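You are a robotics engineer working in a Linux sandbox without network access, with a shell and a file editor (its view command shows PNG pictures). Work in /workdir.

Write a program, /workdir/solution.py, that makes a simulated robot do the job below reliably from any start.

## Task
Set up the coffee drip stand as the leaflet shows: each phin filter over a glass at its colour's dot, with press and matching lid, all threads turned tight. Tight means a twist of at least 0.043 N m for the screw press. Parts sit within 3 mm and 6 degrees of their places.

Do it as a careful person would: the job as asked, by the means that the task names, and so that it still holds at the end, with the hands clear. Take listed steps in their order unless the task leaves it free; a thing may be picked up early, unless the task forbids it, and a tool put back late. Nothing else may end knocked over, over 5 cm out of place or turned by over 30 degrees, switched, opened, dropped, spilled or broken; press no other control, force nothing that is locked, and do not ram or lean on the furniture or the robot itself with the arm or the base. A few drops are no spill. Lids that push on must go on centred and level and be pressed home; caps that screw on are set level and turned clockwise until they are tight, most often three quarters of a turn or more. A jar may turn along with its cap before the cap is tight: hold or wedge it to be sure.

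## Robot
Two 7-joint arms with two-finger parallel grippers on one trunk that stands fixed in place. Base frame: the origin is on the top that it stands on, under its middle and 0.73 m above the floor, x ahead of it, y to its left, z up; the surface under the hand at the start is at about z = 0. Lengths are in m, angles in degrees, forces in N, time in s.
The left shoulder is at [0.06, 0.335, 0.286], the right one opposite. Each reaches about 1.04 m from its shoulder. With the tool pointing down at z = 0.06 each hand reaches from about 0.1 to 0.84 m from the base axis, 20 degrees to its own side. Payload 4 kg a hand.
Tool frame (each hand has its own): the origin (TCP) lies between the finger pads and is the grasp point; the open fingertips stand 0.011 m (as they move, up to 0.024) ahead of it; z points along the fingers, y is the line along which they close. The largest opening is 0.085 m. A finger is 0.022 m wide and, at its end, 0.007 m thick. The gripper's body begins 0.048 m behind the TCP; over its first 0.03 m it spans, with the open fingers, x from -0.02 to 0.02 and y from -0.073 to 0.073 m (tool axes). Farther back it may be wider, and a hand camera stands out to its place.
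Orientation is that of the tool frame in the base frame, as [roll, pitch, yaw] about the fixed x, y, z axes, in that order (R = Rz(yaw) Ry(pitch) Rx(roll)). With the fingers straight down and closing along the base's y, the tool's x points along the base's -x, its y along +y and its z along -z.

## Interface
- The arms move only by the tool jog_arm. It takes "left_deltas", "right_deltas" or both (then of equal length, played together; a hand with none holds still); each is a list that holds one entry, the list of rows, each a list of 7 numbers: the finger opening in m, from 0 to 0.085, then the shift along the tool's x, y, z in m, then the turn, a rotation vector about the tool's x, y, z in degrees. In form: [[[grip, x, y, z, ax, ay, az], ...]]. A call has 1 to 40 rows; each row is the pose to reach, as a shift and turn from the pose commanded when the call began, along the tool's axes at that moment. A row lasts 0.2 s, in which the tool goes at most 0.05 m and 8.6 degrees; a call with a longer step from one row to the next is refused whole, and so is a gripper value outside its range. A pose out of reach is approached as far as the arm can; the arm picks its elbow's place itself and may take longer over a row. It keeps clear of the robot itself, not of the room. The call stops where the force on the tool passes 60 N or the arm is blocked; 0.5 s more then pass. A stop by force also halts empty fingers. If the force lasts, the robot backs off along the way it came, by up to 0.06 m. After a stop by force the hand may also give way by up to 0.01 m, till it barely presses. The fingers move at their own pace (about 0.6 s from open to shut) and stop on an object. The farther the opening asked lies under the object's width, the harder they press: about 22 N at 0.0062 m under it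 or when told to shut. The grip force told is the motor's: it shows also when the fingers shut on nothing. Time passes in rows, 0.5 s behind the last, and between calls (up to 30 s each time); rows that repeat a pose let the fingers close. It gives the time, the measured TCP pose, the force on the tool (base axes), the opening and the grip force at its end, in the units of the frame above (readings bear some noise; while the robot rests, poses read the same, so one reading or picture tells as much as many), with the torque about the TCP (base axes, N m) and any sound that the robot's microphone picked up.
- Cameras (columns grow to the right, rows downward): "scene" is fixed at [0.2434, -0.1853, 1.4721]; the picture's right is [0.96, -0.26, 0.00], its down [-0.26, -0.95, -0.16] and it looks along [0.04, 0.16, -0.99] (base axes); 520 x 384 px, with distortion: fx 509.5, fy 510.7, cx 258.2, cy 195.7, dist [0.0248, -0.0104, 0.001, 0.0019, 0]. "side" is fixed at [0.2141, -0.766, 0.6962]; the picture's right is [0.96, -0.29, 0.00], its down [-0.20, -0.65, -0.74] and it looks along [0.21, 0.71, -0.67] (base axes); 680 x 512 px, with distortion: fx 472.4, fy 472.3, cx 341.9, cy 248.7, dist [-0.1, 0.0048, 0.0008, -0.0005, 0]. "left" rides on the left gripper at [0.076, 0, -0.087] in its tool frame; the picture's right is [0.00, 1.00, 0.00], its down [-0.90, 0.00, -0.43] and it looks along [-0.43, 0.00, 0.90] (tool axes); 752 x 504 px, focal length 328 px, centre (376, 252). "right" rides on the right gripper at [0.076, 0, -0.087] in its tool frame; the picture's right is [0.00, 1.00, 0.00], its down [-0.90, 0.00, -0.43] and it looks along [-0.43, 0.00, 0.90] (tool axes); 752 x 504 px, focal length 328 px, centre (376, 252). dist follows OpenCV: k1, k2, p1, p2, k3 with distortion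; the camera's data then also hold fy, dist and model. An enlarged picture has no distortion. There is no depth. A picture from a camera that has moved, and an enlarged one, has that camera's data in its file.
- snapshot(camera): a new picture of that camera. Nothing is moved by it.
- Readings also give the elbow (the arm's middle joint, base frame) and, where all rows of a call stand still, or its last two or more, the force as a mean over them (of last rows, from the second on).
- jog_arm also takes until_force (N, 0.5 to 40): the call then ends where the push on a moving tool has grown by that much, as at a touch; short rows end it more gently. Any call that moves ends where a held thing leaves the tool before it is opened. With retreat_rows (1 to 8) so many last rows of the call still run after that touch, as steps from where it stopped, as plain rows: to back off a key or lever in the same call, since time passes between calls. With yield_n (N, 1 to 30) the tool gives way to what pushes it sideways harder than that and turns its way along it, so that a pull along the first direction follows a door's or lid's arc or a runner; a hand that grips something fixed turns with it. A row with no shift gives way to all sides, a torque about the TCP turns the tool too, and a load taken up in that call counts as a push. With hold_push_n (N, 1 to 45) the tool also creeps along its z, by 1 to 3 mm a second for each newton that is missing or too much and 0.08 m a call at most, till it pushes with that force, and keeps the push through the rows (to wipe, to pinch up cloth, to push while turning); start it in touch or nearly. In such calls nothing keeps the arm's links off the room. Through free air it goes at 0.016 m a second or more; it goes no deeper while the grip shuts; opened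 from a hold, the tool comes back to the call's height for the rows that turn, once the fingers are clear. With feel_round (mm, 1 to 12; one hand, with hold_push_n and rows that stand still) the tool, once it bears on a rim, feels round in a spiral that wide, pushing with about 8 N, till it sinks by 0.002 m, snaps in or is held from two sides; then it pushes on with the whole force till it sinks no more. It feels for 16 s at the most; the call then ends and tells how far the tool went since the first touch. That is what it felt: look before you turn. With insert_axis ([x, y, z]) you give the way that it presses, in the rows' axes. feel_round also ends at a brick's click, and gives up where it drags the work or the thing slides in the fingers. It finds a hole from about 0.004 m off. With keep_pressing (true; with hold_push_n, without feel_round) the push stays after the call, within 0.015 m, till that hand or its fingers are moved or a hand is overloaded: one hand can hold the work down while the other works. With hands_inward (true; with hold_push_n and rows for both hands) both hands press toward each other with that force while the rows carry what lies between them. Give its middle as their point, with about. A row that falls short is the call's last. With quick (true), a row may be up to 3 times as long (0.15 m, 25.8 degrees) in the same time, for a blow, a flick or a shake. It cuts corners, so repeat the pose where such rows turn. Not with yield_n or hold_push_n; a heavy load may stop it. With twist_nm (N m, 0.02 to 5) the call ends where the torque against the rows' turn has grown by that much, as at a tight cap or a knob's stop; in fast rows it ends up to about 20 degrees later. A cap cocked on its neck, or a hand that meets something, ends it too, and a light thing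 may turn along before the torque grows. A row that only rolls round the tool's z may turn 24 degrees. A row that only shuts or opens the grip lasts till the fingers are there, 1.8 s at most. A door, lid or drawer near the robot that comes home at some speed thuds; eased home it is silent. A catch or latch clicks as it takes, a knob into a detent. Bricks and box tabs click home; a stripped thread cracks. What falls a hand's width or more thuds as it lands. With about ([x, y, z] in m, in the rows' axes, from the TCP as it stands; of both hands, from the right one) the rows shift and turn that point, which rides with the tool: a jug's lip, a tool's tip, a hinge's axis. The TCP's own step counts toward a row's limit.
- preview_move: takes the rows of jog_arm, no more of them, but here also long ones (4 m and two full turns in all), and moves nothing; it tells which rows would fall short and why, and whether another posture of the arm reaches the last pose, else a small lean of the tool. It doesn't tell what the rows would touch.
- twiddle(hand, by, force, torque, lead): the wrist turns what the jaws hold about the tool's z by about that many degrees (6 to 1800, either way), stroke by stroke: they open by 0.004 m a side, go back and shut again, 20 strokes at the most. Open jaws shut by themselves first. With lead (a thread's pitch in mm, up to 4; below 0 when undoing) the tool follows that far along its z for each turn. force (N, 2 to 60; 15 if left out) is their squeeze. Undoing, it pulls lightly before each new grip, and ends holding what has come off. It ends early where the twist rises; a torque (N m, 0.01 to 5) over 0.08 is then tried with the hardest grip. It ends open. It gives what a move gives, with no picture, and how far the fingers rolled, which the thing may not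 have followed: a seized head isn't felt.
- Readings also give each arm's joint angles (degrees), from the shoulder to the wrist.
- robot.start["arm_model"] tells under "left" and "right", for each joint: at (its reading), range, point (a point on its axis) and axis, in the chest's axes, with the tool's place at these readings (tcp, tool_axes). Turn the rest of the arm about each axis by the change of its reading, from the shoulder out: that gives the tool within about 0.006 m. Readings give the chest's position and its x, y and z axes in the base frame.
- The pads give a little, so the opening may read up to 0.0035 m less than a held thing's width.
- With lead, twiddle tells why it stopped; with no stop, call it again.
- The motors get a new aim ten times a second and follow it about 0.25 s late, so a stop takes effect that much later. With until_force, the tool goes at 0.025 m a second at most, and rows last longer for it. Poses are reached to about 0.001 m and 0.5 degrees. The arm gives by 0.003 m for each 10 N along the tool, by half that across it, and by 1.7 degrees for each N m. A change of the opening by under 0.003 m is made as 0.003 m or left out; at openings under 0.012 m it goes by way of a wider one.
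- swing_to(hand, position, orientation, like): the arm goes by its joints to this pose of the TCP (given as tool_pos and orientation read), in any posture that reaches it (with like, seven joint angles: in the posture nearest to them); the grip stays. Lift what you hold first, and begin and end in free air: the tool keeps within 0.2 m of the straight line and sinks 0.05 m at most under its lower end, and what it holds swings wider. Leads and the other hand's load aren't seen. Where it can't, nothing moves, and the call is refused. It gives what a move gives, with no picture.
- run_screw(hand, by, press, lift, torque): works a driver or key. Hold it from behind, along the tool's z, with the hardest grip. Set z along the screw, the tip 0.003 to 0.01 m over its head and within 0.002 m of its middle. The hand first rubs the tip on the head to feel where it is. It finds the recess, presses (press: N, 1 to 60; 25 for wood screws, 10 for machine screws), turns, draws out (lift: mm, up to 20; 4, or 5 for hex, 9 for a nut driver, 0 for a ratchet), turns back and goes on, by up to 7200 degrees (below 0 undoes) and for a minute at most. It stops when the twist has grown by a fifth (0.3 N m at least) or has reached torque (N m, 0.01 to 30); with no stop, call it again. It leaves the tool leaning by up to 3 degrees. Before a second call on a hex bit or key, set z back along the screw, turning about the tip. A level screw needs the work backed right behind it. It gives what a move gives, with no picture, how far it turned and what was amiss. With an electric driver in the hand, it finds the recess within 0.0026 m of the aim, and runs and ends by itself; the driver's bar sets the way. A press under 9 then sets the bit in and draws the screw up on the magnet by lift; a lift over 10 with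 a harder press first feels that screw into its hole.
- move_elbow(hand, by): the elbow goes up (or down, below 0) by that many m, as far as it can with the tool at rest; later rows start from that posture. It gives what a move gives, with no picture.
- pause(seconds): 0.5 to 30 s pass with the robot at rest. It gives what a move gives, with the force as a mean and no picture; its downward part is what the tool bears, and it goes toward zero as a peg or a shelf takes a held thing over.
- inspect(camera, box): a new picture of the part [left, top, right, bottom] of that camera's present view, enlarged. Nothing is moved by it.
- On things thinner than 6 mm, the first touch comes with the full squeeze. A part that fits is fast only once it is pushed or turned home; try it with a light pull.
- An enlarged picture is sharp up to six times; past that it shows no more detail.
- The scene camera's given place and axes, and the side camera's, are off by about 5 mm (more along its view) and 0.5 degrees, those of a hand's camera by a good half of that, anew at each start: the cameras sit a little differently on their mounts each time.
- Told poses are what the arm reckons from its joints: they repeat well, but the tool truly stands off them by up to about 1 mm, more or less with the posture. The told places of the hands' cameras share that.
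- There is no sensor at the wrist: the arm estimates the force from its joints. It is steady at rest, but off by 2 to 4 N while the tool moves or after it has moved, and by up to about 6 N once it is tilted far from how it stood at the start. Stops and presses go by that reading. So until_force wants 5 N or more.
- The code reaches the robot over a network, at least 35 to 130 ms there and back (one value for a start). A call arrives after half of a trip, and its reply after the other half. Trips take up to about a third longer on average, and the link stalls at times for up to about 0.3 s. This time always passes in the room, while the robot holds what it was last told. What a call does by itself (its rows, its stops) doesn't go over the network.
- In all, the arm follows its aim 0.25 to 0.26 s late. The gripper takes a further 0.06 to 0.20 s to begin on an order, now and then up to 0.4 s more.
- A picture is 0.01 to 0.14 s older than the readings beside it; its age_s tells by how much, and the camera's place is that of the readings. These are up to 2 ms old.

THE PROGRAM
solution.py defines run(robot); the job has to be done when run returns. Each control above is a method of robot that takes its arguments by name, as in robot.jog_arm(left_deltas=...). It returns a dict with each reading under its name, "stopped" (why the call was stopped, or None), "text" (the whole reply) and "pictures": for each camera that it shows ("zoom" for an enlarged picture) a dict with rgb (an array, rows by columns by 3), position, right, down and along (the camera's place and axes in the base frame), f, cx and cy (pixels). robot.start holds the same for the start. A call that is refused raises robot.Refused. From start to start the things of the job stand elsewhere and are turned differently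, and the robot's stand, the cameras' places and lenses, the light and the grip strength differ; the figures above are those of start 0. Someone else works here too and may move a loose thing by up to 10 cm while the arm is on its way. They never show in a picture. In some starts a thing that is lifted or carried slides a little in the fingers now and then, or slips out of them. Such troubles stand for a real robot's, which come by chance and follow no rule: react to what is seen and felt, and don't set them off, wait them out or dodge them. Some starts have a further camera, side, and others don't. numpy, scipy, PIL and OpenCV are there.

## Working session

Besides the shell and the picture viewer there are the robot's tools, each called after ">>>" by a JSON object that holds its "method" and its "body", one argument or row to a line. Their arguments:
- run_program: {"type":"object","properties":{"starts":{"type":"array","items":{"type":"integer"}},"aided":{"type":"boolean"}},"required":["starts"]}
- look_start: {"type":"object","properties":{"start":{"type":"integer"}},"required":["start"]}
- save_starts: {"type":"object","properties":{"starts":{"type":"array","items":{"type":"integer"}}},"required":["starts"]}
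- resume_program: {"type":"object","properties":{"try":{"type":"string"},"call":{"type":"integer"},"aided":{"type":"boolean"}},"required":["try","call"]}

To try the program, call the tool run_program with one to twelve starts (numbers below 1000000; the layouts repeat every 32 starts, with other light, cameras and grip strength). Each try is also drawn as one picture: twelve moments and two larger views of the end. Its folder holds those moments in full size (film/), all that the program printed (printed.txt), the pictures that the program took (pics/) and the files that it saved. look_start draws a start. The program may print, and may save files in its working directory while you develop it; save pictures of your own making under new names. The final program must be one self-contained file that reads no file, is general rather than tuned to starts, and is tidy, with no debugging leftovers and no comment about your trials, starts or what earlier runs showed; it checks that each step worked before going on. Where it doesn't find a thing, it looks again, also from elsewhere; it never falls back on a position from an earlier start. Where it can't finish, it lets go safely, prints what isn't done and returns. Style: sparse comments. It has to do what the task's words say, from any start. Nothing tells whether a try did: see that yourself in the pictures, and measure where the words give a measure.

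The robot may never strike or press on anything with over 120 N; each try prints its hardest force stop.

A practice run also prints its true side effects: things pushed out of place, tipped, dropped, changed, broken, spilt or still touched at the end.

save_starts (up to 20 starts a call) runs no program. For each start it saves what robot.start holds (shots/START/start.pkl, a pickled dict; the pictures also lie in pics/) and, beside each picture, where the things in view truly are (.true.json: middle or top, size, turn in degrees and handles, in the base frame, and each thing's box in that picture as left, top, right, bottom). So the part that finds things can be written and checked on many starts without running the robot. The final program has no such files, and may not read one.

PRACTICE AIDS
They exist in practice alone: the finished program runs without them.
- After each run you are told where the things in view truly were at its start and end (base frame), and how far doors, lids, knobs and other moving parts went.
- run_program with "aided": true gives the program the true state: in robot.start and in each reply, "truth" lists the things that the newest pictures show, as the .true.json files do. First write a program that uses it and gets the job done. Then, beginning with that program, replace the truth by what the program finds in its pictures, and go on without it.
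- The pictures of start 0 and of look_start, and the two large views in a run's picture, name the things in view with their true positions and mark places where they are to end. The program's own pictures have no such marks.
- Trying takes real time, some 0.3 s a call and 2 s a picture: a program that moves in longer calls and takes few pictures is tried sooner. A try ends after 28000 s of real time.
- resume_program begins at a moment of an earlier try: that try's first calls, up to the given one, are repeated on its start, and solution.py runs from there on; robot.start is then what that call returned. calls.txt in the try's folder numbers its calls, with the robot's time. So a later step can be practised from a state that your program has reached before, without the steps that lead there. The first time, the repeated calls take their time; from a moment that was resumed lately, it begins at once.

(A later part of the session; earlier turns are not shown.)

>>> {"method": "run_program", "body": {
  "starts": [0]
}}

```text
start 0: the program ran to its end; ended at 90 s after 75 calls; force stops 0; side effects: none; picture: runs/005_start0/film.png
truly, at the start (base frame, m): drip stand middle [0.318, 0.079, 0.059], turned -152.0 degrees; filter shelf middle [0.294, -0.381, 0.021], turned -4.0 degrees; drip glass middle [0.208, -0.196, 0.042], turned -94.0 degrees; gold phin middle [0.355, 0.304, 0.037], turned -90.0 degrees; gold phin lid middle [0.462, 0.434, 0.025], turned -90.0 degrees; drip glass middle [0.308, -0.204, 0.042], turned -94.0 degrees; red phin middle [0.462, 0.304, 0.037], turned -90.0 degrees; red phin lid middle [0.248, 0.434, 0.025], turned -90.0 degrees; drip glass middle [0.407, -0.212, 0.042], turned -94.0 degrees; blue phin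 middle [0.248, 0.304, 0.037], turned -90.0 degrees; blue phin lid middle [0.355, 0.434, 0.025], turned -90.0 degrees; screw press middle [0.201, -0.283, 0.032], turned -94.0 degrees; screw press middle [0.301, -0.29, 0.032], turned -94.0 degrees; screw press middle [0.401, -0.298, 0.032], turned -94.0 degrees; table chilli sauce bottle flip cap middle [0.43, 0.699, 0.177], turned to -0.0 degrees (shut 0.0, open 150.0); table chilli sauce bottle middle [0.43, 0.7, 0.091], turned 20.0 degrees
truly, at the end (base frame, m): drip stand middle [0.318, 0.079, 0.059], turned -152.0 degrees; filter shelf middle [0.294, -0.381, 0.021], turned -4.0 degrees; drip glass middle [0.208, -0.196, 0.042], turned -94.0 degrees; gold phin middle [0.355, 0.304, 0.037], turned -90.0 degrees; gold phin lid middle [0.462, 0.434, 0.025], turned -90.0 degrees; drip glass middle [0.308, -0.204, 0.042], turned -94.0 degrees; red phin middle [0.462, 0.304, 0.037], turned -90.0 degrees; red phin lid middle [0.248, 0.434, 0.025], turned -90.0 degrees; drip glass middle [0.407, -0.212, 0.042], turned -94.0 degrees; blue phin middle [0.248, 0.304, 0.037], turned -90.0 degrees; blue phin lid middle [0.355, 0.434, 0.025], turned -90.0 degrees; screw press middle [0.201, -0.283, 0.032], turned -94.0 degrees; screw press middle [0.301, -0.29, 0.032], turned -94.0 degrees; screw press middle [0.401, -0.298, 0.032], turned -94.0 degrees; phin tray middle [0.355, 0.389, 0.007], turned -90.0 degrees; drip glass tray middle [0.301, -0.289, 0.008], turned -94.0 degrees
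truly, parts that move: table chilli sauce bottle flip cap turns from 0 (shut) to 150 (open) degrees: -0 at the start, -0 to -0 on the way, -0 at the end
09] [0.2566, -0.2897, 0.1806] [-179.8, -0.2, -0.2] [17.8, -4.2, 6.3, 137.5, 0.5, 46.5, -12.0] 35.4
right -270 -10 [ 0.3    -0.2812  0.205 ] [0.3001, -0.2812, 0.205] [-179.9, 9.8, -90.0] [9.4, -1.1, 10.5, 129.8, -12.3, 51.9, -81.3] 38.7
left 0 0 [0.3548 0.079  0.2304] [0.3545, 0.0787, 0.2307] [179.9, 0.1, 179.8] [95.1, 39.3, 90.1, 105.1, -40.2, 78.3, -175.2] [1.1, 0.0, 1.2] [0.01, 0.2, -0.03] 51.0
left 0 -25 [0.2463 0.079  0.2516] [0.2897, 0.079, 0.2429] [180.0, 15.2, -179.9] [100.1, 78.8, 142.0, 119.4, -58.0, 113.0, -146.3] [0.2, -0.1, 1.0] [0.13, 0.15, -0.09] 54.0
left -60 15 [0.363  0.001  0.2137] [0.3984, 0.0016, 0.1847] [-170.8, -20.2, 117.4] [72.1, 59.7, 73.0, 68.6, -45.1, 106.5, -126.8] [3.1, 1.0, 0.6] [-0.13, 0.45, 0.19] 56.5
left -120 -15 [0.3332 0.1053 0.2605] [0.3775, 0.1056, 0.236] [-170.7, 19.8, 62.8] [60.4, 31.9, 61.5, 97.5, -40.1, 88.3, -50.5] [1.8, -0.9, -0.1] [0.08, 0.43, 0.0] 59.5
left -180 0 [0.2812 0.079  0.2304] [0.3213, 0.0787, 0.216] [-180.0, 10.0, -0.1] [74.8, 23.4, 50.3, 104.0, -23.3, 71.7, -15.8] [-0.2, 1.9, -1.2] [-0.3, 0.23, 0.02] 61.8
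left -180 25 [0.1957 0.079  0.1951] [0.231, 0.0795, 0.1964] [179.8, -14.9, 0.4] [135.6, 7.8, 74.0, 129.0, 8.3, 42.0, -68.5] [1.5, 1.1, -0.7] [-0.1, 0.32, -0.09] 63.5
left -240 -15 [0.3332 0.0527 0.2605] [0.3782, 0.0537, 0.2362] [170.5, 19.7, -62.8] [56.6, 36.6, 30.1, 75.9, -14.4, 93.7, 34.7] [2.3, 0.1, -0.9] [-0.13, 0.42, 0.13] 66.4
left -280 10 [0.3306 0.1507 0.2208] [0.368, 0.1505, 0.1989] [170.1, -11.7, -98.3] [29.3, 19.0, 14.0, 107.7, -19.4, 63.8, 93.8] [1.8, -0.2, -0.4] [-0.01, 0.22, -0.09] 68.3
left 0 0 [0.3984 0.37   0.1809] [0.4274, 0.3692, 0.1463] [179.9, -10.2, -179.9] [39.4, 45.2, 73.9, 106.8, -39.4, 73.4, -131.2] 78.9
left -90 -10 [0.355  0.3612 0.205 ] [0.3887, 0.3606, 0.1783] [-169.6, 9.8, 91.9] [22.7, 25.8, 48.7, 110.1, -25.7, 68.7, -52.8] 82.3
left -180 0 [0.3116 0.37   0.1809] [0.3422, 0.37, 0.1619] [-180.0, 9.9, 0.1] [16.3, 16.9, 29.1, 120.0, -7.3, 55.1, 17.0] 86.3
left -270 -10 [0.355  0.3788 0.205 ] [0.3898, 0.3794, 0.1777] [169.8, 9.8, -91.8] [8.8, 19.8, 10.9, 110.7, 7.7, 59.6, 88.2] 89.5
{'stopped': None, 'text': 'left hand would fall short: row 3, 4 (row 3: joint 6, 7 at its end (1 is at the shoulder); short by 0.0 m and 7.0 degrees; no clear posture reaches the last pose from here)', 'left hand would fall short': 'row 3, 4 (row 3: joint 6, 7 at its end (1 is at the shoulder); short by 0.0 m and 7.0 degrees; no clear posture reaches the last pose from here)', 'pictures': {}}
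```

```bash
ls /workdir/runs/*
```

```text
/workdir/runs/003_start0:
calls.txt
film
film.png
pics
printed.txt
solution.py

/workdir/runs/004_start0:
calls.txt
film
film.png
pics
printed.txt
solution.py

/workdir/runs/005_start0:
calls.txt
film
film.png
log.pkl
pics
printed.txt
solution.py
```

```bash
cd /workdir; cat runs/005_start0/printed.txt | head -14
```

```text
right 0 0 [0.3548 0.079  0.2304] [0.355, 0.0796, 0.23] [-179.9, 0.0, -180.0] [50.7, 30.3, -5.7, 80.4, 3.1, 69.6, 123.3] [1.5, -1.9, -0.4] [0.28, 0.2, 0.08] 1.5
right 0 -25 [0.2463 0.079  0.2516] [0.2469, 0.079, 0.2524] [179.5, 24.8, 179.7] [81.8, 18.8, 0.0, 99.9, 28.5, 60.5, 83.9] [0.6, -1.5, 0.2] [0.14, 0.19, -0.04] 3.0
right -60 15 [0.363  0.001  0.2137] [0.3638, 0.0017, 0.2144] [179.7, -15.1, 120.0] [41.5, 22.4, 6.1, 98.6, -20.4, 58.9, 94.6] [0.1, -2.1, -0.7] [0.29, 0.03, -0.01] 5.5
right -120 -15 [0.3332 0.1053 0.2605] [0.333, 0.1059, 0.2599] [179.7, 14.7, 59.7] [69.0, 42.8, 25.0, 56.0, -13.6, 98.6, 11.4] [1.0, -1.3, -2.1] [0.15, 0.08, -0.03] 8.0
right -180 0 [0.2812 0.079  0.2304] [0.2813, 0.0789, 0.2315] [-179.8, -0.1, -0.4] [88.1, 28.0, 40.7, 90.2, -19.2, 68.8, -44.2] [0.9, -2.9, 1.5] [0.43, 0.12, -0.03] 10.2
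right -180 25 [0.1957 0.079  0.1951] [0.1957, 0.0792, 0.1953] [-179.8, -25.3, -0.3] [126.5, 30.0, 53.7, 107.3, 1.2, 48.2, -79.0] [0.1, -0.9, -0.9] [0.1, 0.14, 0.01] 11.7
right -240 -15 [0.3332 0.0527 0.2605] [0.334, 0.0533, 0.2613] [-179.8, 14.9, -60.0] [80.1, 26.8, 52.8, 92.2, -37.6, 74.3, -78.9] [1.6, -1.8, -0.4] [0.32, 0.24, 0.09] 14.2
right -280 10 [0.3306 0.1507 0.2208] [0.3305, 0.1518, 0.2202] [-179.9, -10.0, -100.3] [85.4, 52.6, 59.5, 58.2, -36.5, 96.1, -138.2] [0.4, -2.6, -1.2] [0.3, 0.04, 0.11] 16.1
right 0 0 [ 0.3434 -0.29    0.1809] [0.3438, -0.2889, 0.1807] [179.7, -0.1, -179.9] [12.8, 7.5, 5.7, 125.1, -1.4, 47.5, 173.8] 28.0
right -90 -10 [ 0.3    -0.2988  0.205 ] [0.3003, -0.2979, 0.2048] [180.0, 10.2, 90.1] [23.8, 1.2, 4.3, 127.5, 11.6, 55.2, 63.6] 32.0
right -180 0 [ 0.2566 -0.29    0.1809] [0.2566, -0.2897, 0.1806] [-179.8, -0.2, -0.2] [17.8, -4.2, 6.3, 137.5, 0.5, 46.5, -12.0] 35.4
right -270 -10 [ 0.3    -0.2812  0.205 ] [0.3001, -0.2812, 0.205] [-179.9, 9.8, -90.0] [9.4, -1.1, 10.5, 129.8, -12.3, 51.9, -81.3] 38.7
left 0 0 [0.3548 0.079  0.2304] [0.3545, 0.0787, 0.2307] [179.9, 0.1, 179.8] [95.1, 39.3, 90.1, 105.1, -40.2, 78.3, -175.2] [1.1, 0.0, 1.2] [0.01, 0.2, -0.03] 51.0
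left 0 -25 [0.2463 0.079  0.2516] [0.2897, 0.079, 0.2429] [180.0, 15.2, -179.9] [100.1, 78.8, 142.0, 119.4, -58.0, 113.0, -146.3] [0.2, -0.1, 1.0] [0.13, 0.15, -0.09] 54.0
```

View /workdir/runs/005_start0/film.png

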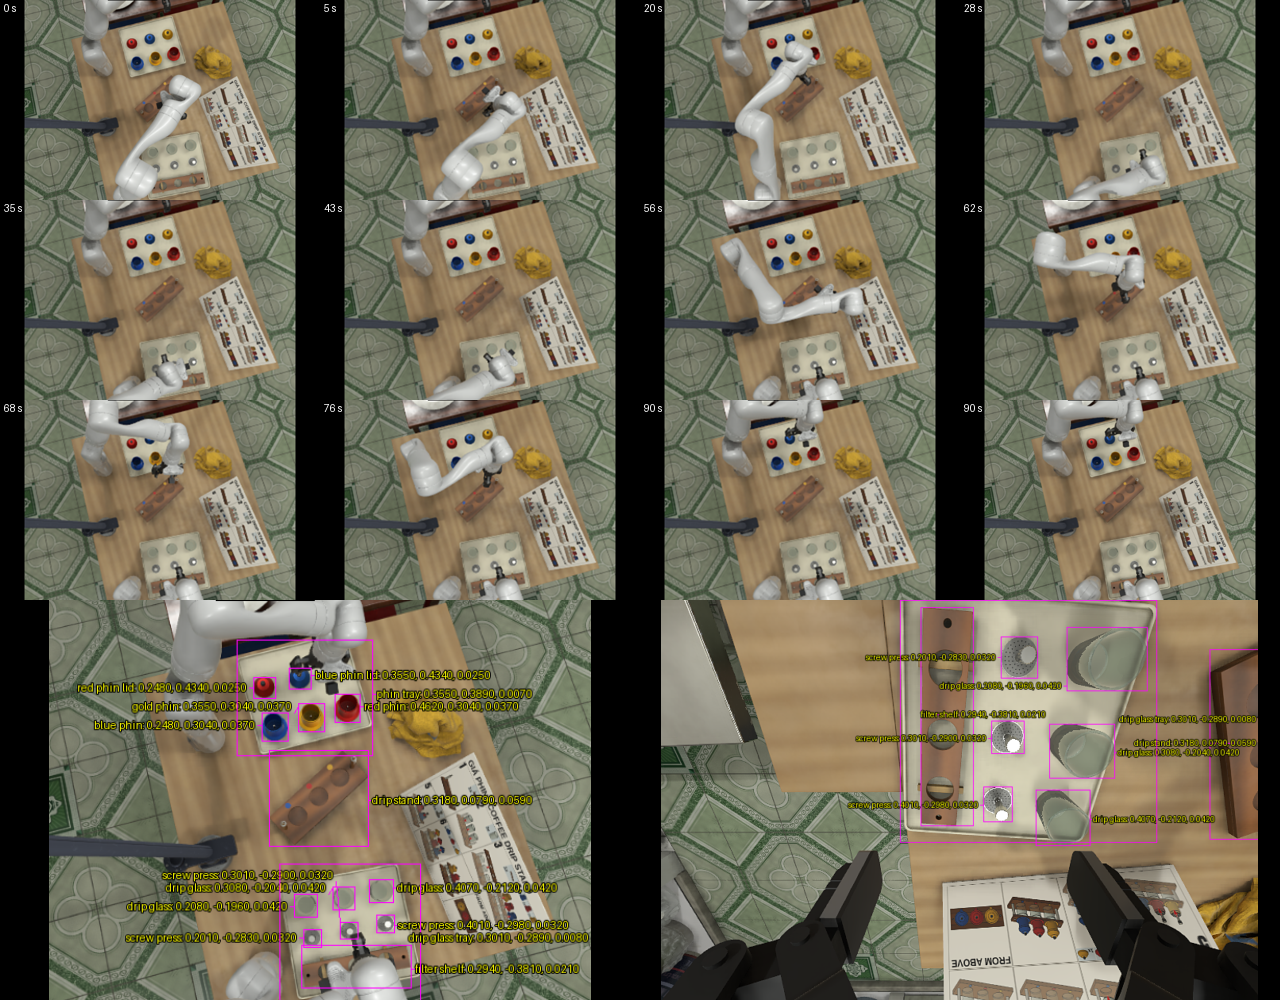

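```bash
cd /workdir; cat > dev/meas.py <<'EOF'
import pickle,numpy as np,cv2
from scipy.spatial.transform import Rotation as Rot
from scipy.optimize import least_squares
from scipy import ndimage as ndi
log=pickle.load(open('runs/005_start0/log.pkl','rb'))
def cam(pic,m):
    R=np.array([pic['right'],pic['down'],pic['along']]).T
    U,_,Vt=np.linalg.svd(R);R=U@Vt
    return pic['position']+R@m[:3], R@Rot.from_rotvec(m[3:]).as_matrix()
def proj(pic,m,P):
    p,R=cam(pic,m); d=(np.asarray(P)-p)@R
    return np.stack([pic['cx']+pic['f']*d[...,0]/d[...,2],pic['cy']+pic['f']*d[...,1]/d[...,2]],-1)
c=np.array([0.318,0.079,0.016]);a=np.radians(-152);u=np.array([np.cos(a),np.sin(a),0]);v=np.array([-u[1],u[0],0])
D0=np.array([c+u*k*0.078-v*0.04 for k in(-1,0,1)])
def centroid(pic,uv):
    im=pic['rgb'].astype(float); x,y=np.round(uv).astype(int)
    w=18
    if x<w or y<w or x>752-w or y>504-w: return None
    sub=im[y-w:y+w+1,x-w:x+w+1]; col=np.median(sub[w-1:w+2,w-1:w+2].reshape(-1,3),0)
    d=np.linalg.norm(sub-col,axis=2); lab,_=ndi.label(d<30); m=lab==lab[w,w]
    if m.sum()>500 or m.sum()<60: return None
    col=np.median(sub[m],0); ring=ndi.binary_dilation(m,iterations=4)&~ndi.binary_dilation(m,iterations=2)
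    bg=np.median(sub[ring],0); al=np.clip((sub-bg)@(col-bg)/((col-bg)@(col-bg)),0,1); al=np.clip((al-0.25)*2,0,1)*ndi.binary_dilation(m,iterations=2)
    cy,cx=ndi.center_of_mass(al); return np.array([x-w+cx,y-w+cy]),al.sum()
M={}
if __name__=='__main__':
  for hand in('right','left'):
    obs=[]
    for e in log:
        if e['tag']=='stand' and e['hand']==hand:
            for k in range(3):
                r=centroid(e['pic'],proj(e['pic'],np.zeros(6),D0[k]))
                if r: obs.append((e['pic'],k,r[0],r[1]))
    for off in (0,0.5):
        f=lambda x:np.concatenate([proj(p,x[:6],x[6:].reshape(3,3)[k])-uv-off for p,k,uv,_ in obs])
        s=least_squares(f,np.r_[np.zeros(6),D0.ravel()],loss='soft_l1',f_scale=0.3,x_scale=1e-3)
        cov=np.linalg.inv(s.jac.T@s.jac)*np.mean(s.fun**2)
        print(hand,len(obs),'mm',(s.x[:3]*1e3).round(2),'deg',np.degrees(s.x[3:6]).round(3),'rms',np.sqrt(np.mean(s.fun**2)).round(3),'sd',(np.sqrt(np.diag(cov))[:6]*1e3).round(2))
    D=s.x[6:].reshape(3,3); print((D*1e3).round(2),np.linalg.norm(np.diff(D,axis=0),axis=1)); print(s.fun.round(1))
    print(((D-c)@np.array([u,v]).T*1e3).round(2))
    M[hand]=s.x[:6]
  pickle.dump(M,open('dev/M0.pkl','wb'))
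EOF
python3 dev/meas.py
```

```text
right 9 mm [-12.1    2.16  -0.54] deg [0.598 0.456 1.102] rms 0.159 sd [ 1.57  2.3   6.4   4.5   7.06 13.38]
right 9 mm [-12.     2.09   0.39] deg [0.712 0.374 1.045] rms 0.155 sd [ 1.52  2.21  6.13  4.36  6.81 12.85]
[[369.61 152.2   19.27]
 [297.8  114.81  19.49]
 [227.36  77.37  16.88]] [0.08095051 0.07981981]
[-0.4  0.2  0.2 -0.1 -0.1 -0.2  0.2  0.   0.   0.   0.  -0.  -0.2  0.1
 -0.   0.   0.2  0. ]
[[-79.93 -40.4 ]
 [  1.02 -41.1 ]
 [ 80.8  -41.12]]
left 24 mm [-6.16 -2.27  4.36] deg [ 0.19   0.939 -0.52 ] rms 0.404 sd [ 1.58  3.44 11.89  5.96  7.6  12.41]
left 24 mm [-6.45 -2.08  3.73] deg [ 0.261  0.942 -0.627] rms 0.401 sd [ 1.57  3.49 11.99  5.9   7.49 12.34]
[[368.14 152.88  18.99]
 [298.93 114.42  18.84]
 [229.27  76.23  18.34]] [0.07918103 0.07943819]
[-0.2 -0.1 -0.2 -0.   0.  -0.2 -0.4  0.7  0.   0.7  0.   0.6  0.4 -0.1
  0.7  0.1  0.3  0.1 -0.  -0.3 -0.3 -0.7 -0.5 -0.1  0.2 -0.1  0.2  0.1
 -0.1  0.2 -0.8  0.2 -0.5  0.3 -0.1  0.3  1.1  0.1  0.8  0.   0.6 -0.2
  0.1 -0.2 -0.1 -0.7 -0.4 -0.4]
[[-78.95 -41.7 ]
 [  0.21 -40.23]
 [ 79.64 -39.21]]
```

```bash
cd /workdir; sed -i 's/c=np.array(\[0.318,0.079,0.016\])/c=np.array([0.318,0.079,0.018])/; s/k\*0.078/k*0.08/' dev/meas.py; cat > dev/t1.py <<'EOF'
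from meas import *
ims=[]
for e in log:
    if e['tag']=='stand':
        im=e['pic']['rgb'][:,:,::-1].copy()
        for k in range(3):
            uv=proj(e['pic'],np.zeros(6),D0[k]); cv2.circle(im,tuple(np.round(uv).astype(int)),2,(0,255,0),-1)
        ims.append(im[:350,150:600])
cv2.imwrite('v/a.png',np.vstack([np.hstack(ims[i*4:i*4+4]) for i in range(4)]))
EOF
PYTHONPATH=dev python3 dev/t1.py; python3 dev/meas.py
```

```text
right 13 mm [-13.19  -4.21 -22.55] deg [-1.637  0.583  1.653] rms 2.741 sd [ 29.25  44.17 148.37 103.96 109.56 197.76]
right 13 mm [-13.21  -4.26 -21.62] deg [-1.528  0.512  1.639] rms 2.737 sd [ 29.77  44.19 148.86 104.6  110.76 197.7 ]
[[373.78 154.98  17.51]
 [303.68 115.67  26.98]
 [221.74  77.61  16.65]] [0.08092384 0.09093774]
[-0.2  0.   0.2  0.1 -1.9  0.2 -0.1 -0.   5.  -0.  -0.7 -2.4  0.2 -0.
 -0.4 -5.2 10.   0.1 -0.1 -0.1  0.2  0.4 -0.3 -0.3  4.5  3.4]
[[-84.92 -40.9 ]
 [ -4.57 -39.1 ]
 [ 85.65 -43.97]]
left 24 mm [-6.16 -2.28  4.44] deg [ 0.192  0.937 -0.515] rms 0.406 sd [ 1.59  3.45 11.95  5.99  7.63 12.47]
left 24 mm [-6.45 -2.09  3.8 ] deg [ 0.263  0.94  -0.622] rms 0.403 sd [ 1.58  3.51 12.05  5.94  7.52 12.39]
[[368.13 152.86  18.99]
 [298.93 114.41  18.84]
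 [229.29  76.24  18.34]] [0.07916462 0.0794188 ]
[-0.2 -0.1 -0.2 -0.   0.  -0.2 -0.4  0.7  0.   0.7  0.   0.6  0.4 -0.1
  0.7  0.1  0.3  0.1 -0.  -0.3 -0.4 -0.7 -0.5 -0.1  0.2 -0.1  0.2  0.1
 -0.1  0.2 -0.8  0.2 -0.5  0.3 -0.1  0.3  1.1  0.1  0.8  0.   0.6 -0.2
  0.1 -0.2 -0.1 -0.7 -0.4 -0.4]
[[-78.94 -41.68]
 [  0.21 -40.21]
 [ 79.62 -39.21]]Traceback (most recent call last):
  File "/workdir/dev/t1.py", line 1, in <module>
    from meas import *
  File "/workdir/dev/meas.py", line 1, in <module>
    import pickle,numpy as np,cv2
ModuleNotFoundError: No module named 'cv2'
```

View /workdir/v/a.png

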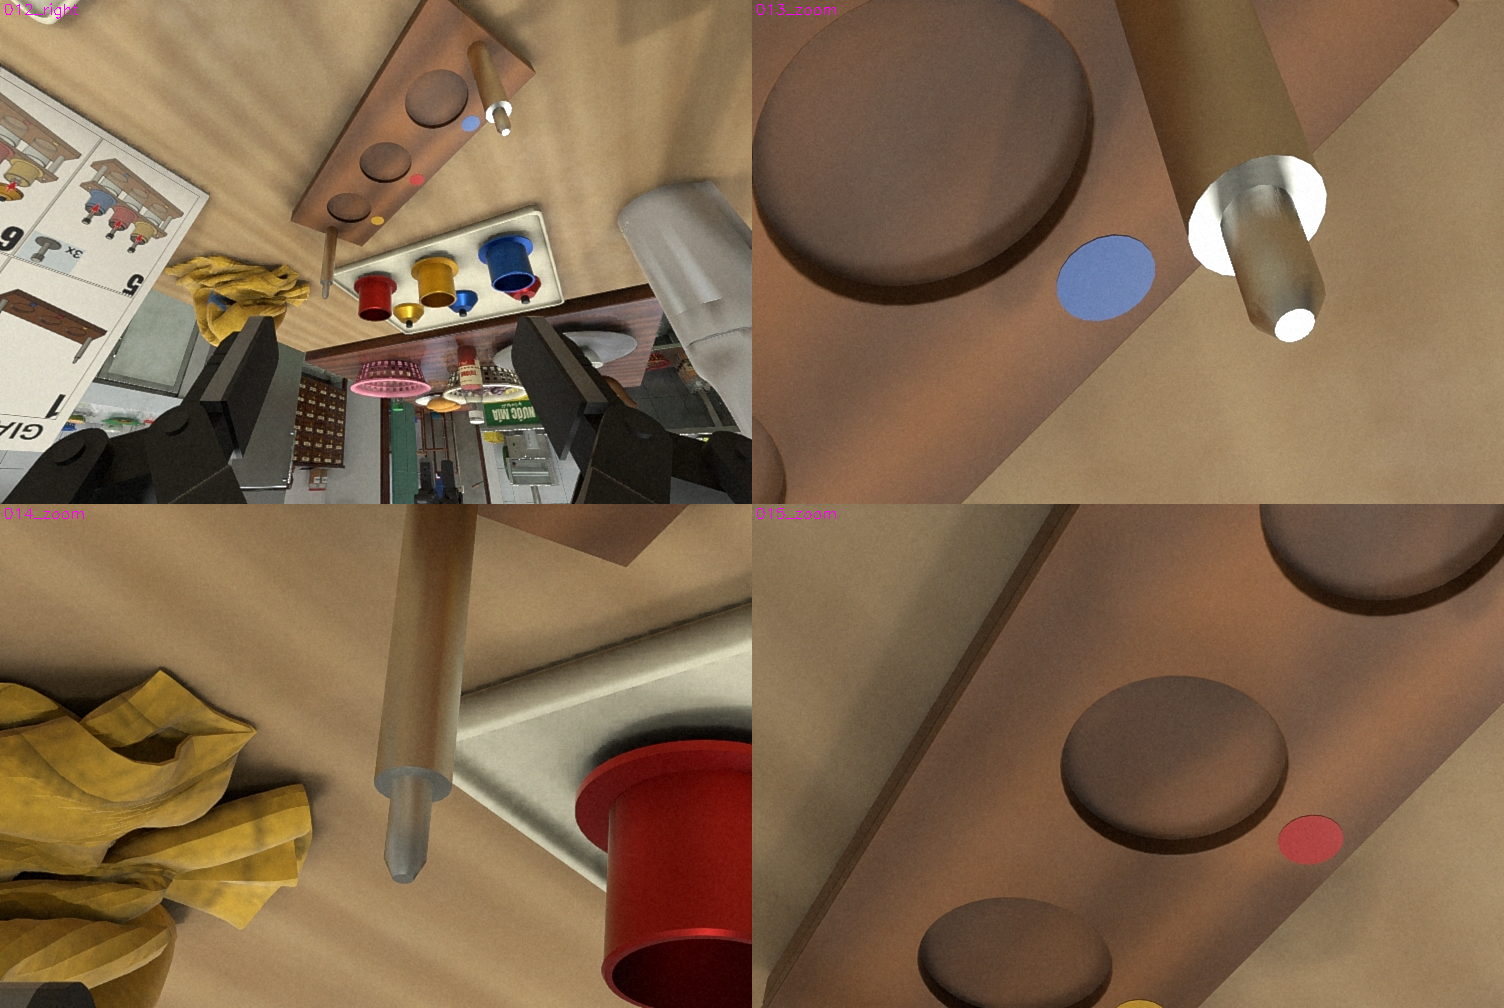

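```bash
cd /workdir; echo $PYTHONPATH; python3 dev/t1.py; python3 -c "
import pkgutil; print(sorted(m.name for m in pkgutil.iter_modules() if 'site' in str(m.module_finder) or 'opt' in str(m.module_finder)))"
```

```text
['OpenGL', 'PIL', 'absl', 'cv2', 'etils', 'fsspec', 'glfw', 'importlib_resources', 'mujoco', 'numpy', 'robot_link', 'scipy', 'typing_extensions', 'zipp']
```

View /workdir/v/a.png

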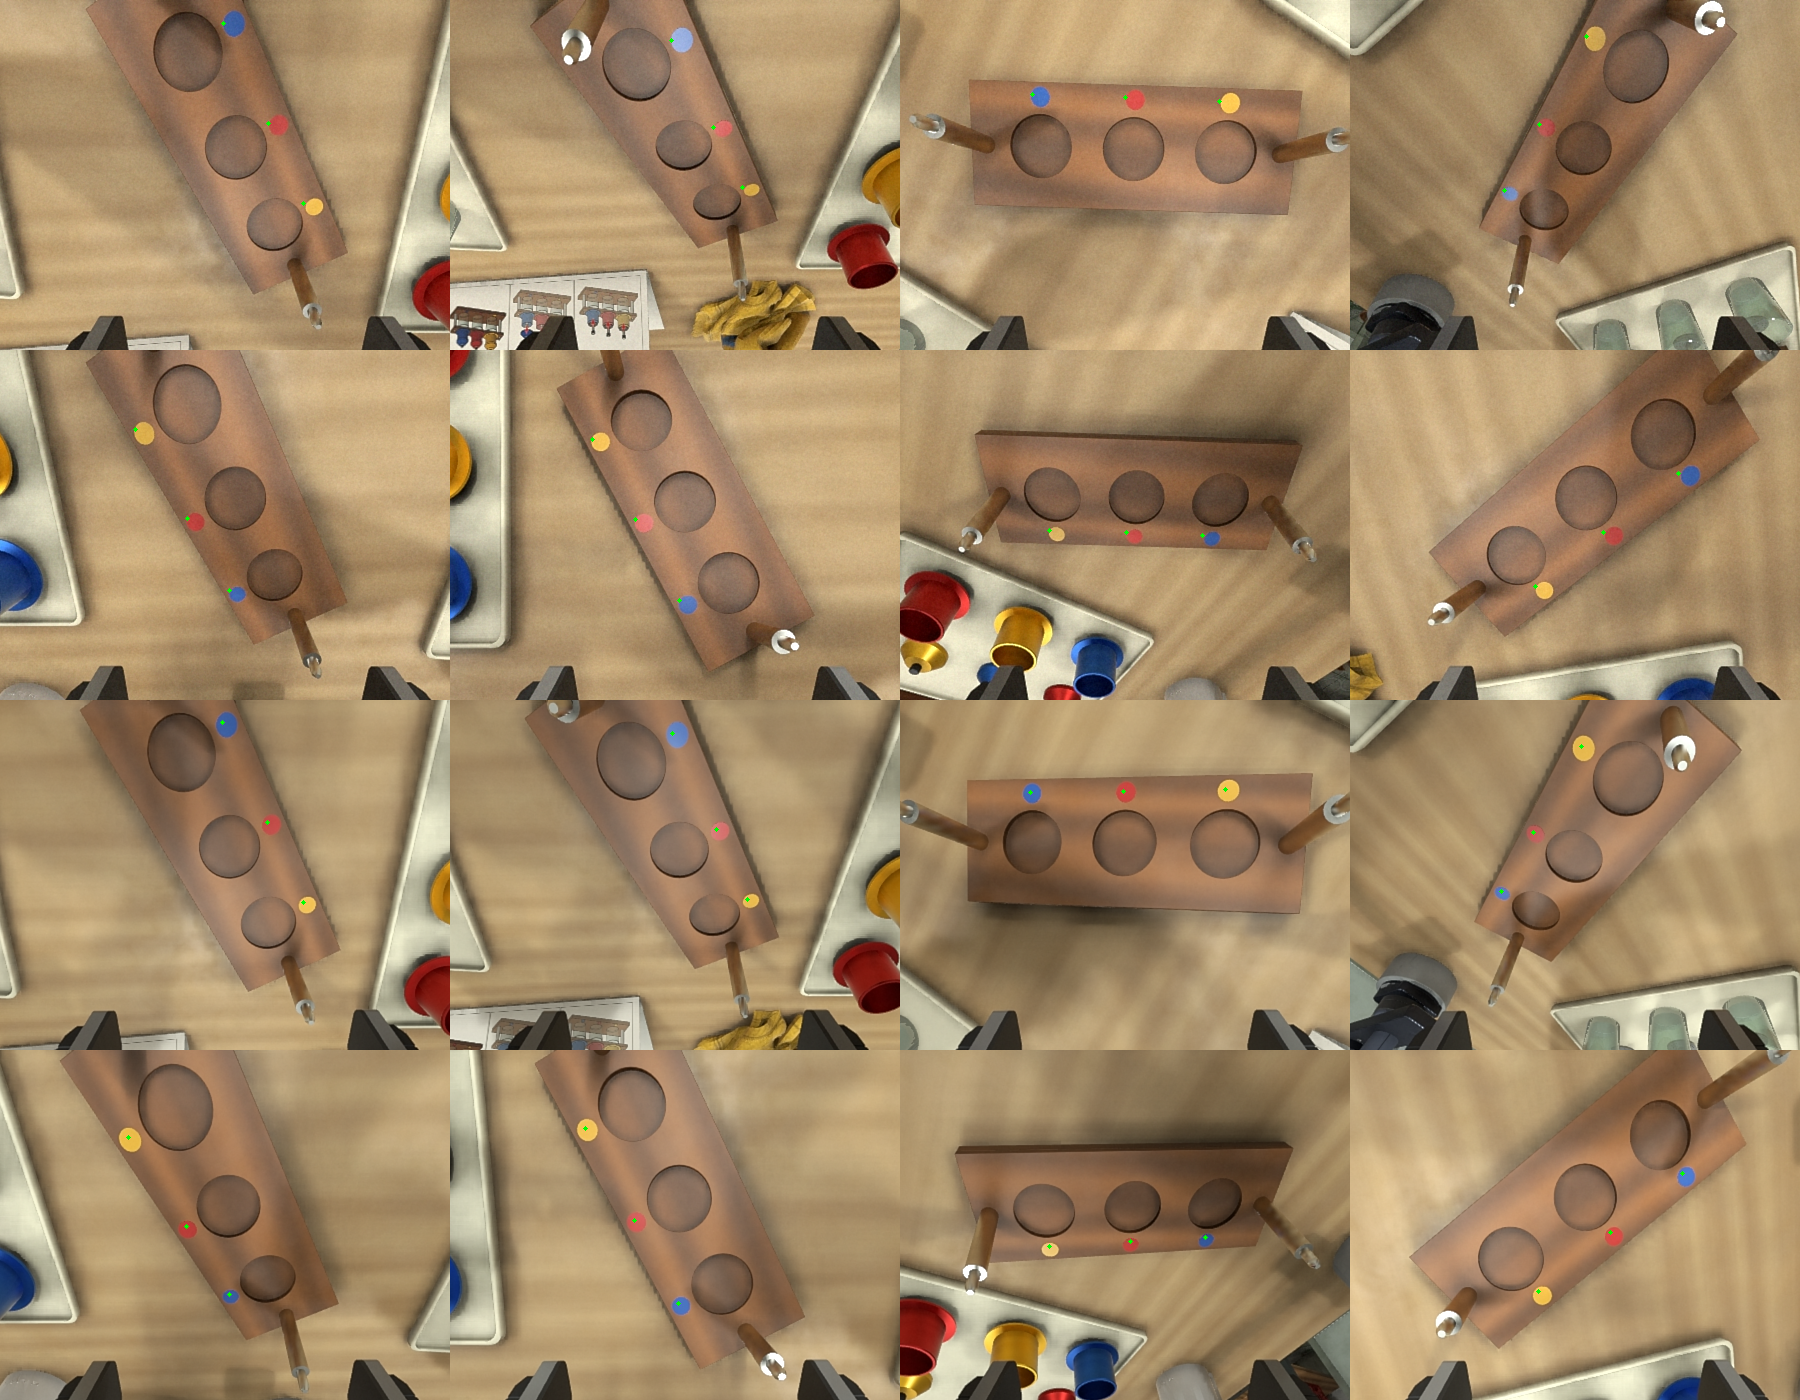

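```bash
cd /workdir; cat > dev/vis0.py <<'EOF'
import numpy as np, cv2
from scipy.spatial.transform import Rotation
MM = 0.001
def turn(v): return Rotation.from_rotvec(v).as_matrix()
def unit(v): return v / np.maximum(np.linalg.norm(v, axis=-1, keepdims=True), 1e-12)

class Pose:
    def __init__(self, p=(0, 0, 0), R=np.eye(3)):
        self.p, self.R = np.array(p, float), np.array(R, float)
    def __matmul__(self, other):
        return Pose(self.p + self.R @ other.p, self.R @ other.R)
    def inv(self):
        return Pose(-self.R.T @ self.p, self.R.T)
    def to_world(self, points):
        return np.asarray(points) @ self.R.T + self.p
    def to_local(self, points):
        return (np.asarray(points) - self.p) @ self.R
def rz(deg): return turn([0,0,np.radians(deg)])

class View:
    def __init__(self, picture, mount=Pose()):
        u, _, vt = np.linalg.svd(np.array([picture['right'], picture['down'], picture['along']]).T)
        self.told = Pose(picture['position'], u @ vt)
        self.pose = self.told @ mount
        self.f, self.centre = picture['f'], np.array([picture['cx'], picture['cy']]) - 0.5
        self.rgb = picture['rgb']
        self.smooth = cv2.GaussianBlur(self.rgb.astype(np.float32), (0, 0), 0.8)
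    def project(self, points):
        d = self.pose.to_local(points)
        return self.centre + self.f * d[..., :2] / np.maximum(d[..., 2:], 1e-3)
    def shows(self, uv, margin=3):
        h, w = self.rgb.shape[:2]
        return (uv[..., 0] > margin) & (uv[..., 0] < w - 1 - margin) & (uv[..., 1] > margin) & (uv[..., 1] < h - 1 - margin)
    def sample(self, uv):
        uv = uv.astype(np.float32)
        return cv2.remap(self.smooth, uv[..., 0], uv[..., 1], cv2.INTER_LINEAR, borderMode=cv2.BORDER_REPLICATE)
    def slopes(self, uv, normal, reach):
        steps = np.arange(-reach - 1, reach + 2)
        line = uv[:, None] + steps[None, :, None] * normal[:, None]
        side = (normal[:, ::-1] * [1, -1])[:, None]
        colour = sum(self.sample(line + k * side) for k in (-1.5, 0, 1.5)) / 3
        return np.linalg.norm(colour[:, 2:] - colour[:, :-2], axis=2) / 2

def ring(r, z, x=0, y=0, n=None):
    n = n or int(np.clip(r / MM * 2.5, 16, 72))
    a = (np.arange(n) + 0.5) * 2 * np.pi / n
    c, s = np.cos(a), np.sin(a)
    return np.c_[x + r * c, y + r * s, np.full(n, z), -s, c, np.zeros(n)]
def line(a, b, gap=0.004):
    a, b = np.array(a, float), np.array(b, float)
    n = max(2, int(np.linalg.norm(b - a) / gap))
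    return np.c_[a + np.outer((np.arange(n) + 0.5) / n, b - a), np.tile(unit(b - a), (n, 1))]
def rect(hx,hy,z):
    c=[(hx,hy,z),(-hx,hy,z),(-hx,-hy,z),(hx,-hy,z)]
    return np.vstack([line(c[i-1],c[i]) for i in range(4)])
def normals(view,P,T):
    uv=view.project(P); t=unit(view.project(P+1e-4*T)-uv)
    return uv,t[:,::-1]*[1,-1]
def peaks(view,uv,n,reach):
    e=view.slopes(uv,n,reach)
    a,b,c=e[:,:-2],e[:,1:-1],e[:,2:]
    top=(b>a)&(b>=c)
    off=np.arange(-reach+1,reach)+0.5*(a-c)/np.minimum(a-2*b+c,-1e-6)*top
    return off, top*b**2/(b**2+4.0**2)
def skew(v):
    return np.cross(v[...,None,:],-np.eye(3))

def fit(views, edges, pose, sigma, reaches, mount=None, msig=None):
    """edges(view,pose)->local Nx6"""
    prior=np.r_[sigma, msig if mount is not None else np.full(6,1e-9)]
    total=np.zeros(12)
    for reach in reaches:
        J,OFF,W=[],[],[]
        for v in views:
            if mount is not None: v.pose=v.told@mount
            E=edges(v,pose); P=pose.to_world(E[:,:3]); T=E[:,3:]@pose.R.T
            uv,n=normals(v,P,T); ok=v.shows(uv); P,uv,n=P[ok],uv[ok],n[ok]
            if not len(P): continue
            off,w=peaks(v,uv,n,reach)
            d=v.pose.to_local(P)
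            g=v.f/d[:,2:]*np.c_[n,-(n*d[:,:2]).sum(1)/d[:,2]]
            gw=g@v.pose.R.T
            J.append(np.c_[gw,np.cross(P-pose.p,gw),-g,-np.cross(d,g)]);OFF.append(off);W.append(w)
        J,OFF,W=map(np.vstack,(J,OFF,W))
        x=np.zeros(12)
        for s in np.geomspace(reach/2,max(0.8,reach/8),10):
            k=W*np.exp(-0.5*((OFF-(J@x)[:,None])/s)**2)
            m=k.sum(1); aim=(k*OFF).sum(1)/(m+1e-9); w=m/(m+0.15)/(4*s*s)
            H=J.T@(J*w[:,None])+np.diag(prior**-2.0)
            x=np.linalg.solve(H,J.T@(w*aim)-total/prior**2)
        total+=x
        pose=Pose(pose.p+x[:3],turn(x[3:6])@pose.R)
        if mount is not None: mount=mount@Pose(x[6:9],turn(x[9:]))
    if mount is not None:
        for v in views: v.pose=v.told@mount
    near=(W*(np.abs(OFF-(J@x)[:,None])<1.2)).max(1)
    return pose,mount,near.mean(),np.sqrt(np.diag(np.linalg.inv(H)))
def draw(v,E,pose,im=None,col=(0,255,0),sc=1):
    if im is None: im=cv2.resize(v.rgb[:,:,::-1],None,fx=sc,fy=sc,interpolation=cv2.INTER_CUBIC)
    for u in (v.project(pose.to_world(E[:,:3]))+0.5)*sc-0.5:
        if np.abs(u).max()<1e4: cv2.circle(im,tuple(np.round(u*16).astype(int)),14,col,-1,cv2.LINE_AA,4)
    return im
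def vote(views,pose,rs,zs,x=0,y=0):
    M=np.zeros((len(zs),len(rs)));N=M.copy()
    base=ring(1,0,n=72)
    for v in views:
        gx=cv2.Sobel(v.smooth,-1,1,0)/8;gy=cv2.Sobel(v.smooth,-1,0,1)/8
        for i,z in enumerate(zs):
            L=base[None,:,:3]*rs[:,None,None]+[x,y,z]
            uv,n=normals(v,pose.to_world(L.reshape(-1,3)),np.tile(base[:,3:]@pose.R.T,(len(rs),1)))
            u=uv.reshape(len(rs),72,2).astype(np.float32);n=n.reshape(len(rs),72,2)
            X=cv2.remap(gx,u[...,0],u[...,1],1);Y=cv2.remap(gy,u[...,0],u[...,1],1)
            e=np.linalg.norm(X*n[...,:1]+Y*n[...,1:],axis=2);t=np.linalg.norm(X*n[...,1:]-Y*n[...,:1],axis=2)
            e=np.maximum(e-2*t,0)
            M[i]+=(e/(e+8)).mean(1)
    return M/len(views)
def showvote(M,rs,zs,sc=3):
    from scipy import ndimage as ndi
    im=cv2.applyColorMap(cv2.resize((255*M[::-1]/M.max()).astype(np.uint8),None,fx=sc,fy=sc),cv2.COLORMAP_INFERNO)
    pk=np.argwhere((M==ndi.maximum_filter(M,7))&(M>0.33*M.max()))
    print(sorted([(round(float(rs[j]*1e3),1),round(float(zs[i]*1e3),1),round(float(M[i,j]),2)) for i,j in pk],key=lambda t:-t[2])[:14])
    return im
EOF
cat > dev/t2.py <<'EOF'
from vis0 import *
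import pickle
log=pickle.load(open('runs/005_start0/log.pkl','rb'))
E=np.vstack([rect(0.14,0.052,0.018)]+[ring(0.008,0.018,k*0.08,-0.041,32) for k in(-1,0,1)]+[ring(0.0262,0.018,k*0.08) for k in(-1,0,1)])
M={}
for hand in('right','left'):
    V=[View(e['pic']) for e in log if e['tag']=='stand' and e['hand']==hand]
    pose,m,q,sd=fit(V,lambda v,p:E,Pose([0.318,0.079,0],rz(-152)),[0.002,0.002,0.002,1e-6,1e-6,0.02],[24,12,6,4],Pose(),[0.005]*3+[0.01]*3)
    print(hand,pose.p,np.degrees(np.arctan2(pose.R[1,0],pose.R[0,0])),m.p*1e3,Rotation.from_matrix(m.R).as_rotvec(degrees=True),q,sd*1e3)
    M[hand]=m
    cv2.imwrite(f'v/{hand}.png',np.vstack([np.hstack([draw(v,E,pose,sc=2)[:700,300:1200] for v in V[i:i+2]]) for i in (0,2)]))
    rs=np.arange(0,35,0.2)*MM;zs=np.arange(5,25,0.2)*MM
    showvote(vote(V,pose,rs,zs),rs,zs); showvote(vote(V,pose,rs[10:60],zs,0,-0.041),rs[10:60],zs)
    for x in (0.12,0.122,0.123,0.124,0.125,0.126):
        rs=np.arange(1,12,0.2)*MM;zs=np.arange(85,125,0.4)*MM
        print(x);showvote(vote(V,pose,rs,zs,x)+vote(V,pose,rs,zs,-x),rs,zs)
pickle.dump(M,open('dev/M0.pkl','wb'))
EOF
python3 dev/t2.py
```

```text
right [ 3.17589286e-01  7.90463085e-02 -1.88881450e-04] -152.09641855797418 [-6.47222187 -3.51047063  4.24062081] [ 0.16395037 -0.42420345  0.1507378 ] 0.86582744 [4.12137380e-02 3.57202847e-02 1.46278083e-01 9.99999868e-04
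 9.99999696e-04 4.39861756e+00 4.39534582e-01 4.38939263e-01
 2.36979326e-01 1.46928457e+00 2.19547251e+00 4.00743102e+00]
[(26.8, 17.8, 0.72), (23.6, 23.8, 0.32), (23.8, 8.0, 0.25)]
[(7.8, 17.8, 0.56)]
0.12
[(1.6, 99.0, 0.38), (5.0, 104.2, 0.28), (7.2, 107.0, 0.27), (3.4, 101.8, 0.26), (3.2, 106.6, 0.25), (1.8, 105.8, 0.24), (3.0, 91.4, 0.21), (6.8, 85.4, 0.19), (1.6, 124.6, 0.19), (5.0, 88.2, 0.18), (7.4, 90.6, 0.17), (6.2, 92.6, 0.17), (2.6, 114.2, 0.17), (11.2, 115.0, 0.17)]
0.122
[(6.6, 103.0, 0.37), (7.4, 104.2, 0.37), (2.2, 97.0, 0.36), (3.6, 98.6, 0.34), (3.8, 103.0, 0.31), (2.0, 123.8, 0.26), (2.4, 89.0, 0.22), (1.8, 100.6, 0.22), (1.0, 101.8, 0.22), (2.6, 110.2, 0.19), (5.8, 85.0, 0.18), (4.8, 85.4, 0.18), (4.2, 121.4, 0.18), (6.4, 88.6, 0.17)]
0.123
[(5.8, 100.2, 0.45), (6.8, 102.2, 0.44), (1.4, 93.8, 0.32), (4.0, 101.8, 0.32), (1.8, 122.6, 0.29), (2.4, 87.4, 0.21), (1.8, 99.0, 0.21), (3.4, 92.2, 0.2), (2.4, 109.4, 0.2), (4.0, 119.8, 0.2), (1.8, 112.2, 0.19), (7.6, 85.4, 0.18), (1.0, 103.8, 0.18), (4.6, 85.0, 0.17)]
0.124
[(6.0, 99.4, 0.52), (1.0, 121.0, 0.32), (1.2, 92.6, 0.31), (3.8, 101.0, 0.31), (4.0, 119.4, 0.25), (1.2, 111.4, 0.24), (1.6, 97.8, 0.23), (3.6, 85.0, 0.19), (6.8, 85.0, 0.19), (2.6, 107.8, 0.19), (6.2, 109.0, 0.19), (4.6, 89.0, 0.18)]
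0.125
[(7.2, 99.4, 0.56), (1.6, 119.8, 0.41), (1.4, 91.4, 0.35), (3.8, 99.0, 0.34), (1.0, 94.2, 0.26), (1.6, 96.6, 0.25), (6.8, 85.0, 0.21), (2.0, 107.4, 0.21), (2.4, 105.8, 0.2)]
0.126
[(7.6, 98.2, 0.7), (2.0, 118.2, 0.68), (3.6, 97.8, 0.4), (2.4, 89.8, 0.3), (1.0, 87.8, 0.27), (1.0, 93.0, 0.25), (4.0, 112.6, 0.24)]
left [3.18095210e-01 7.97727748e-02 2.57256618e-04] -151.45057823983043 [-6.11052237 -2.5003327   0.72026648] [ 0.03777737  0.72648327 -0.24284131] 0.83965343 [4.26850753e-02 3.63786638e-02 1.36968549e-01 9.99999856e-04
 9.99999671e-04 4.06197316e+00 4.03133716e-01 3.73700306e-01
 2.08317981e-01 1.29119213e+00 2.00387709e+00 3.72935682e+00]
[(26.8, 17.8, 0.73), (23.8, 22.8, 0.39)]
[(7.8, 17.6, 0.58)]
0.12
[(1.0, 96.6, 0.25), (4.4, 102.6, 0.23), (4.0, 92.6, 0.22), (4.4, 107.0, 0.21), (1.0, 103.0, 0.2), (2.8, 121.8, 0.19), (1.0, 106.2, 0.18), (3.8, 110.2, 0.18), (1.0, 112.2, 0.18), (4.8, 112.2, 0.17), (5.8, 113.0, 0.17), (4.6, 115.0, 0.17), (3.6, 117.0, 0.17), (1.0, 117.4, 0.17)]
0.122
[(1.8, 96.2, 0.3), (5.8, 102.2, 0.24), (1.8, 103.0, 0.24), (2.6, 100.2, 0.23), (1.8, 107.4, 0.22), (5.2, 89.8, 0.21), (1.8, 120.2, 0.21), (5.6, 109.8, 0.2), (2.0, 116.2, 0.2), (5.4, 85.8, 0.19), (7.6, 105.8, 0.19), (1.0, 122.2, 0.19), (1.4, 111.4, 0.18), (3.2, 120.2, 0.18)]
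0.123
[(6.8, 100.6, 0.31), (4.0, 97.8, 0.28), (1.0, 93.0, 0.27), (1.4, 95.0, 0.27), (1.6, 105.0, 0.24), (3.0, 102.6, 0.23), (2.0, 114.6, 0.23), (1.4, 119.4, 0.23), (6.0, 88.6, 0.22), (1.0, 97.4, 0.2), (4.4, 109.8, 0.2), (2.0, 112.2, 0.2), (3.2, 119.8, 0.18), (5.2, 118.2, 0.17)]
0.124
[(6.6, 99.4, 0.39), (2.8, 98.6, 0.29), (2.2, 90.2, 0.27), (1.0, 93.0, 0.26), (3.8, 103.0, 0.24), (2.4, 111.4, 0.24), (1.0, 118.6, 0.24), (2.4, 94.6, 0.23), (2.6, 104.2, 0.23), (3.6, 105.0, 0.23), (1.0, 97.4, 0.22), (6.2, 87.4, 0.21), (1.2, 116.2, 0.21), (2.6, 119.4, 0.21)]
0.125
[(7.2, 99.0, 0.45), (3.6, 98.6, 0.32), (1.0, 92.2, 0.29), (1.8, 119.4, 0.29), (1.6, 97.4, 0.26), (3.6, 103.8, 0.25), (3.0, 89.4, 0.24), (7.0, 87.0, 0.22), (1.4, 111.8, 0.21), (1.2, 115.0, 0.21), (2.6, 113.8, 0.2), (4.6, 115.8, 0.19)]
0.126
[(7.6, 98.2, 0.55), (2.0, 117.8, 0.44), (4.0, 97.8, 0.37), (1.0, 91.0, 0.3), (1.2, 95.8, 0.28), (3.6, 103.4, 0.26), (1.2, 88.2, 0.24), (2.0, 114.2, 0.24), (6.6, 86.6, 0.22), (4.2, 111.0, 0.22), (4.4, 113.4, 0.22)]
```

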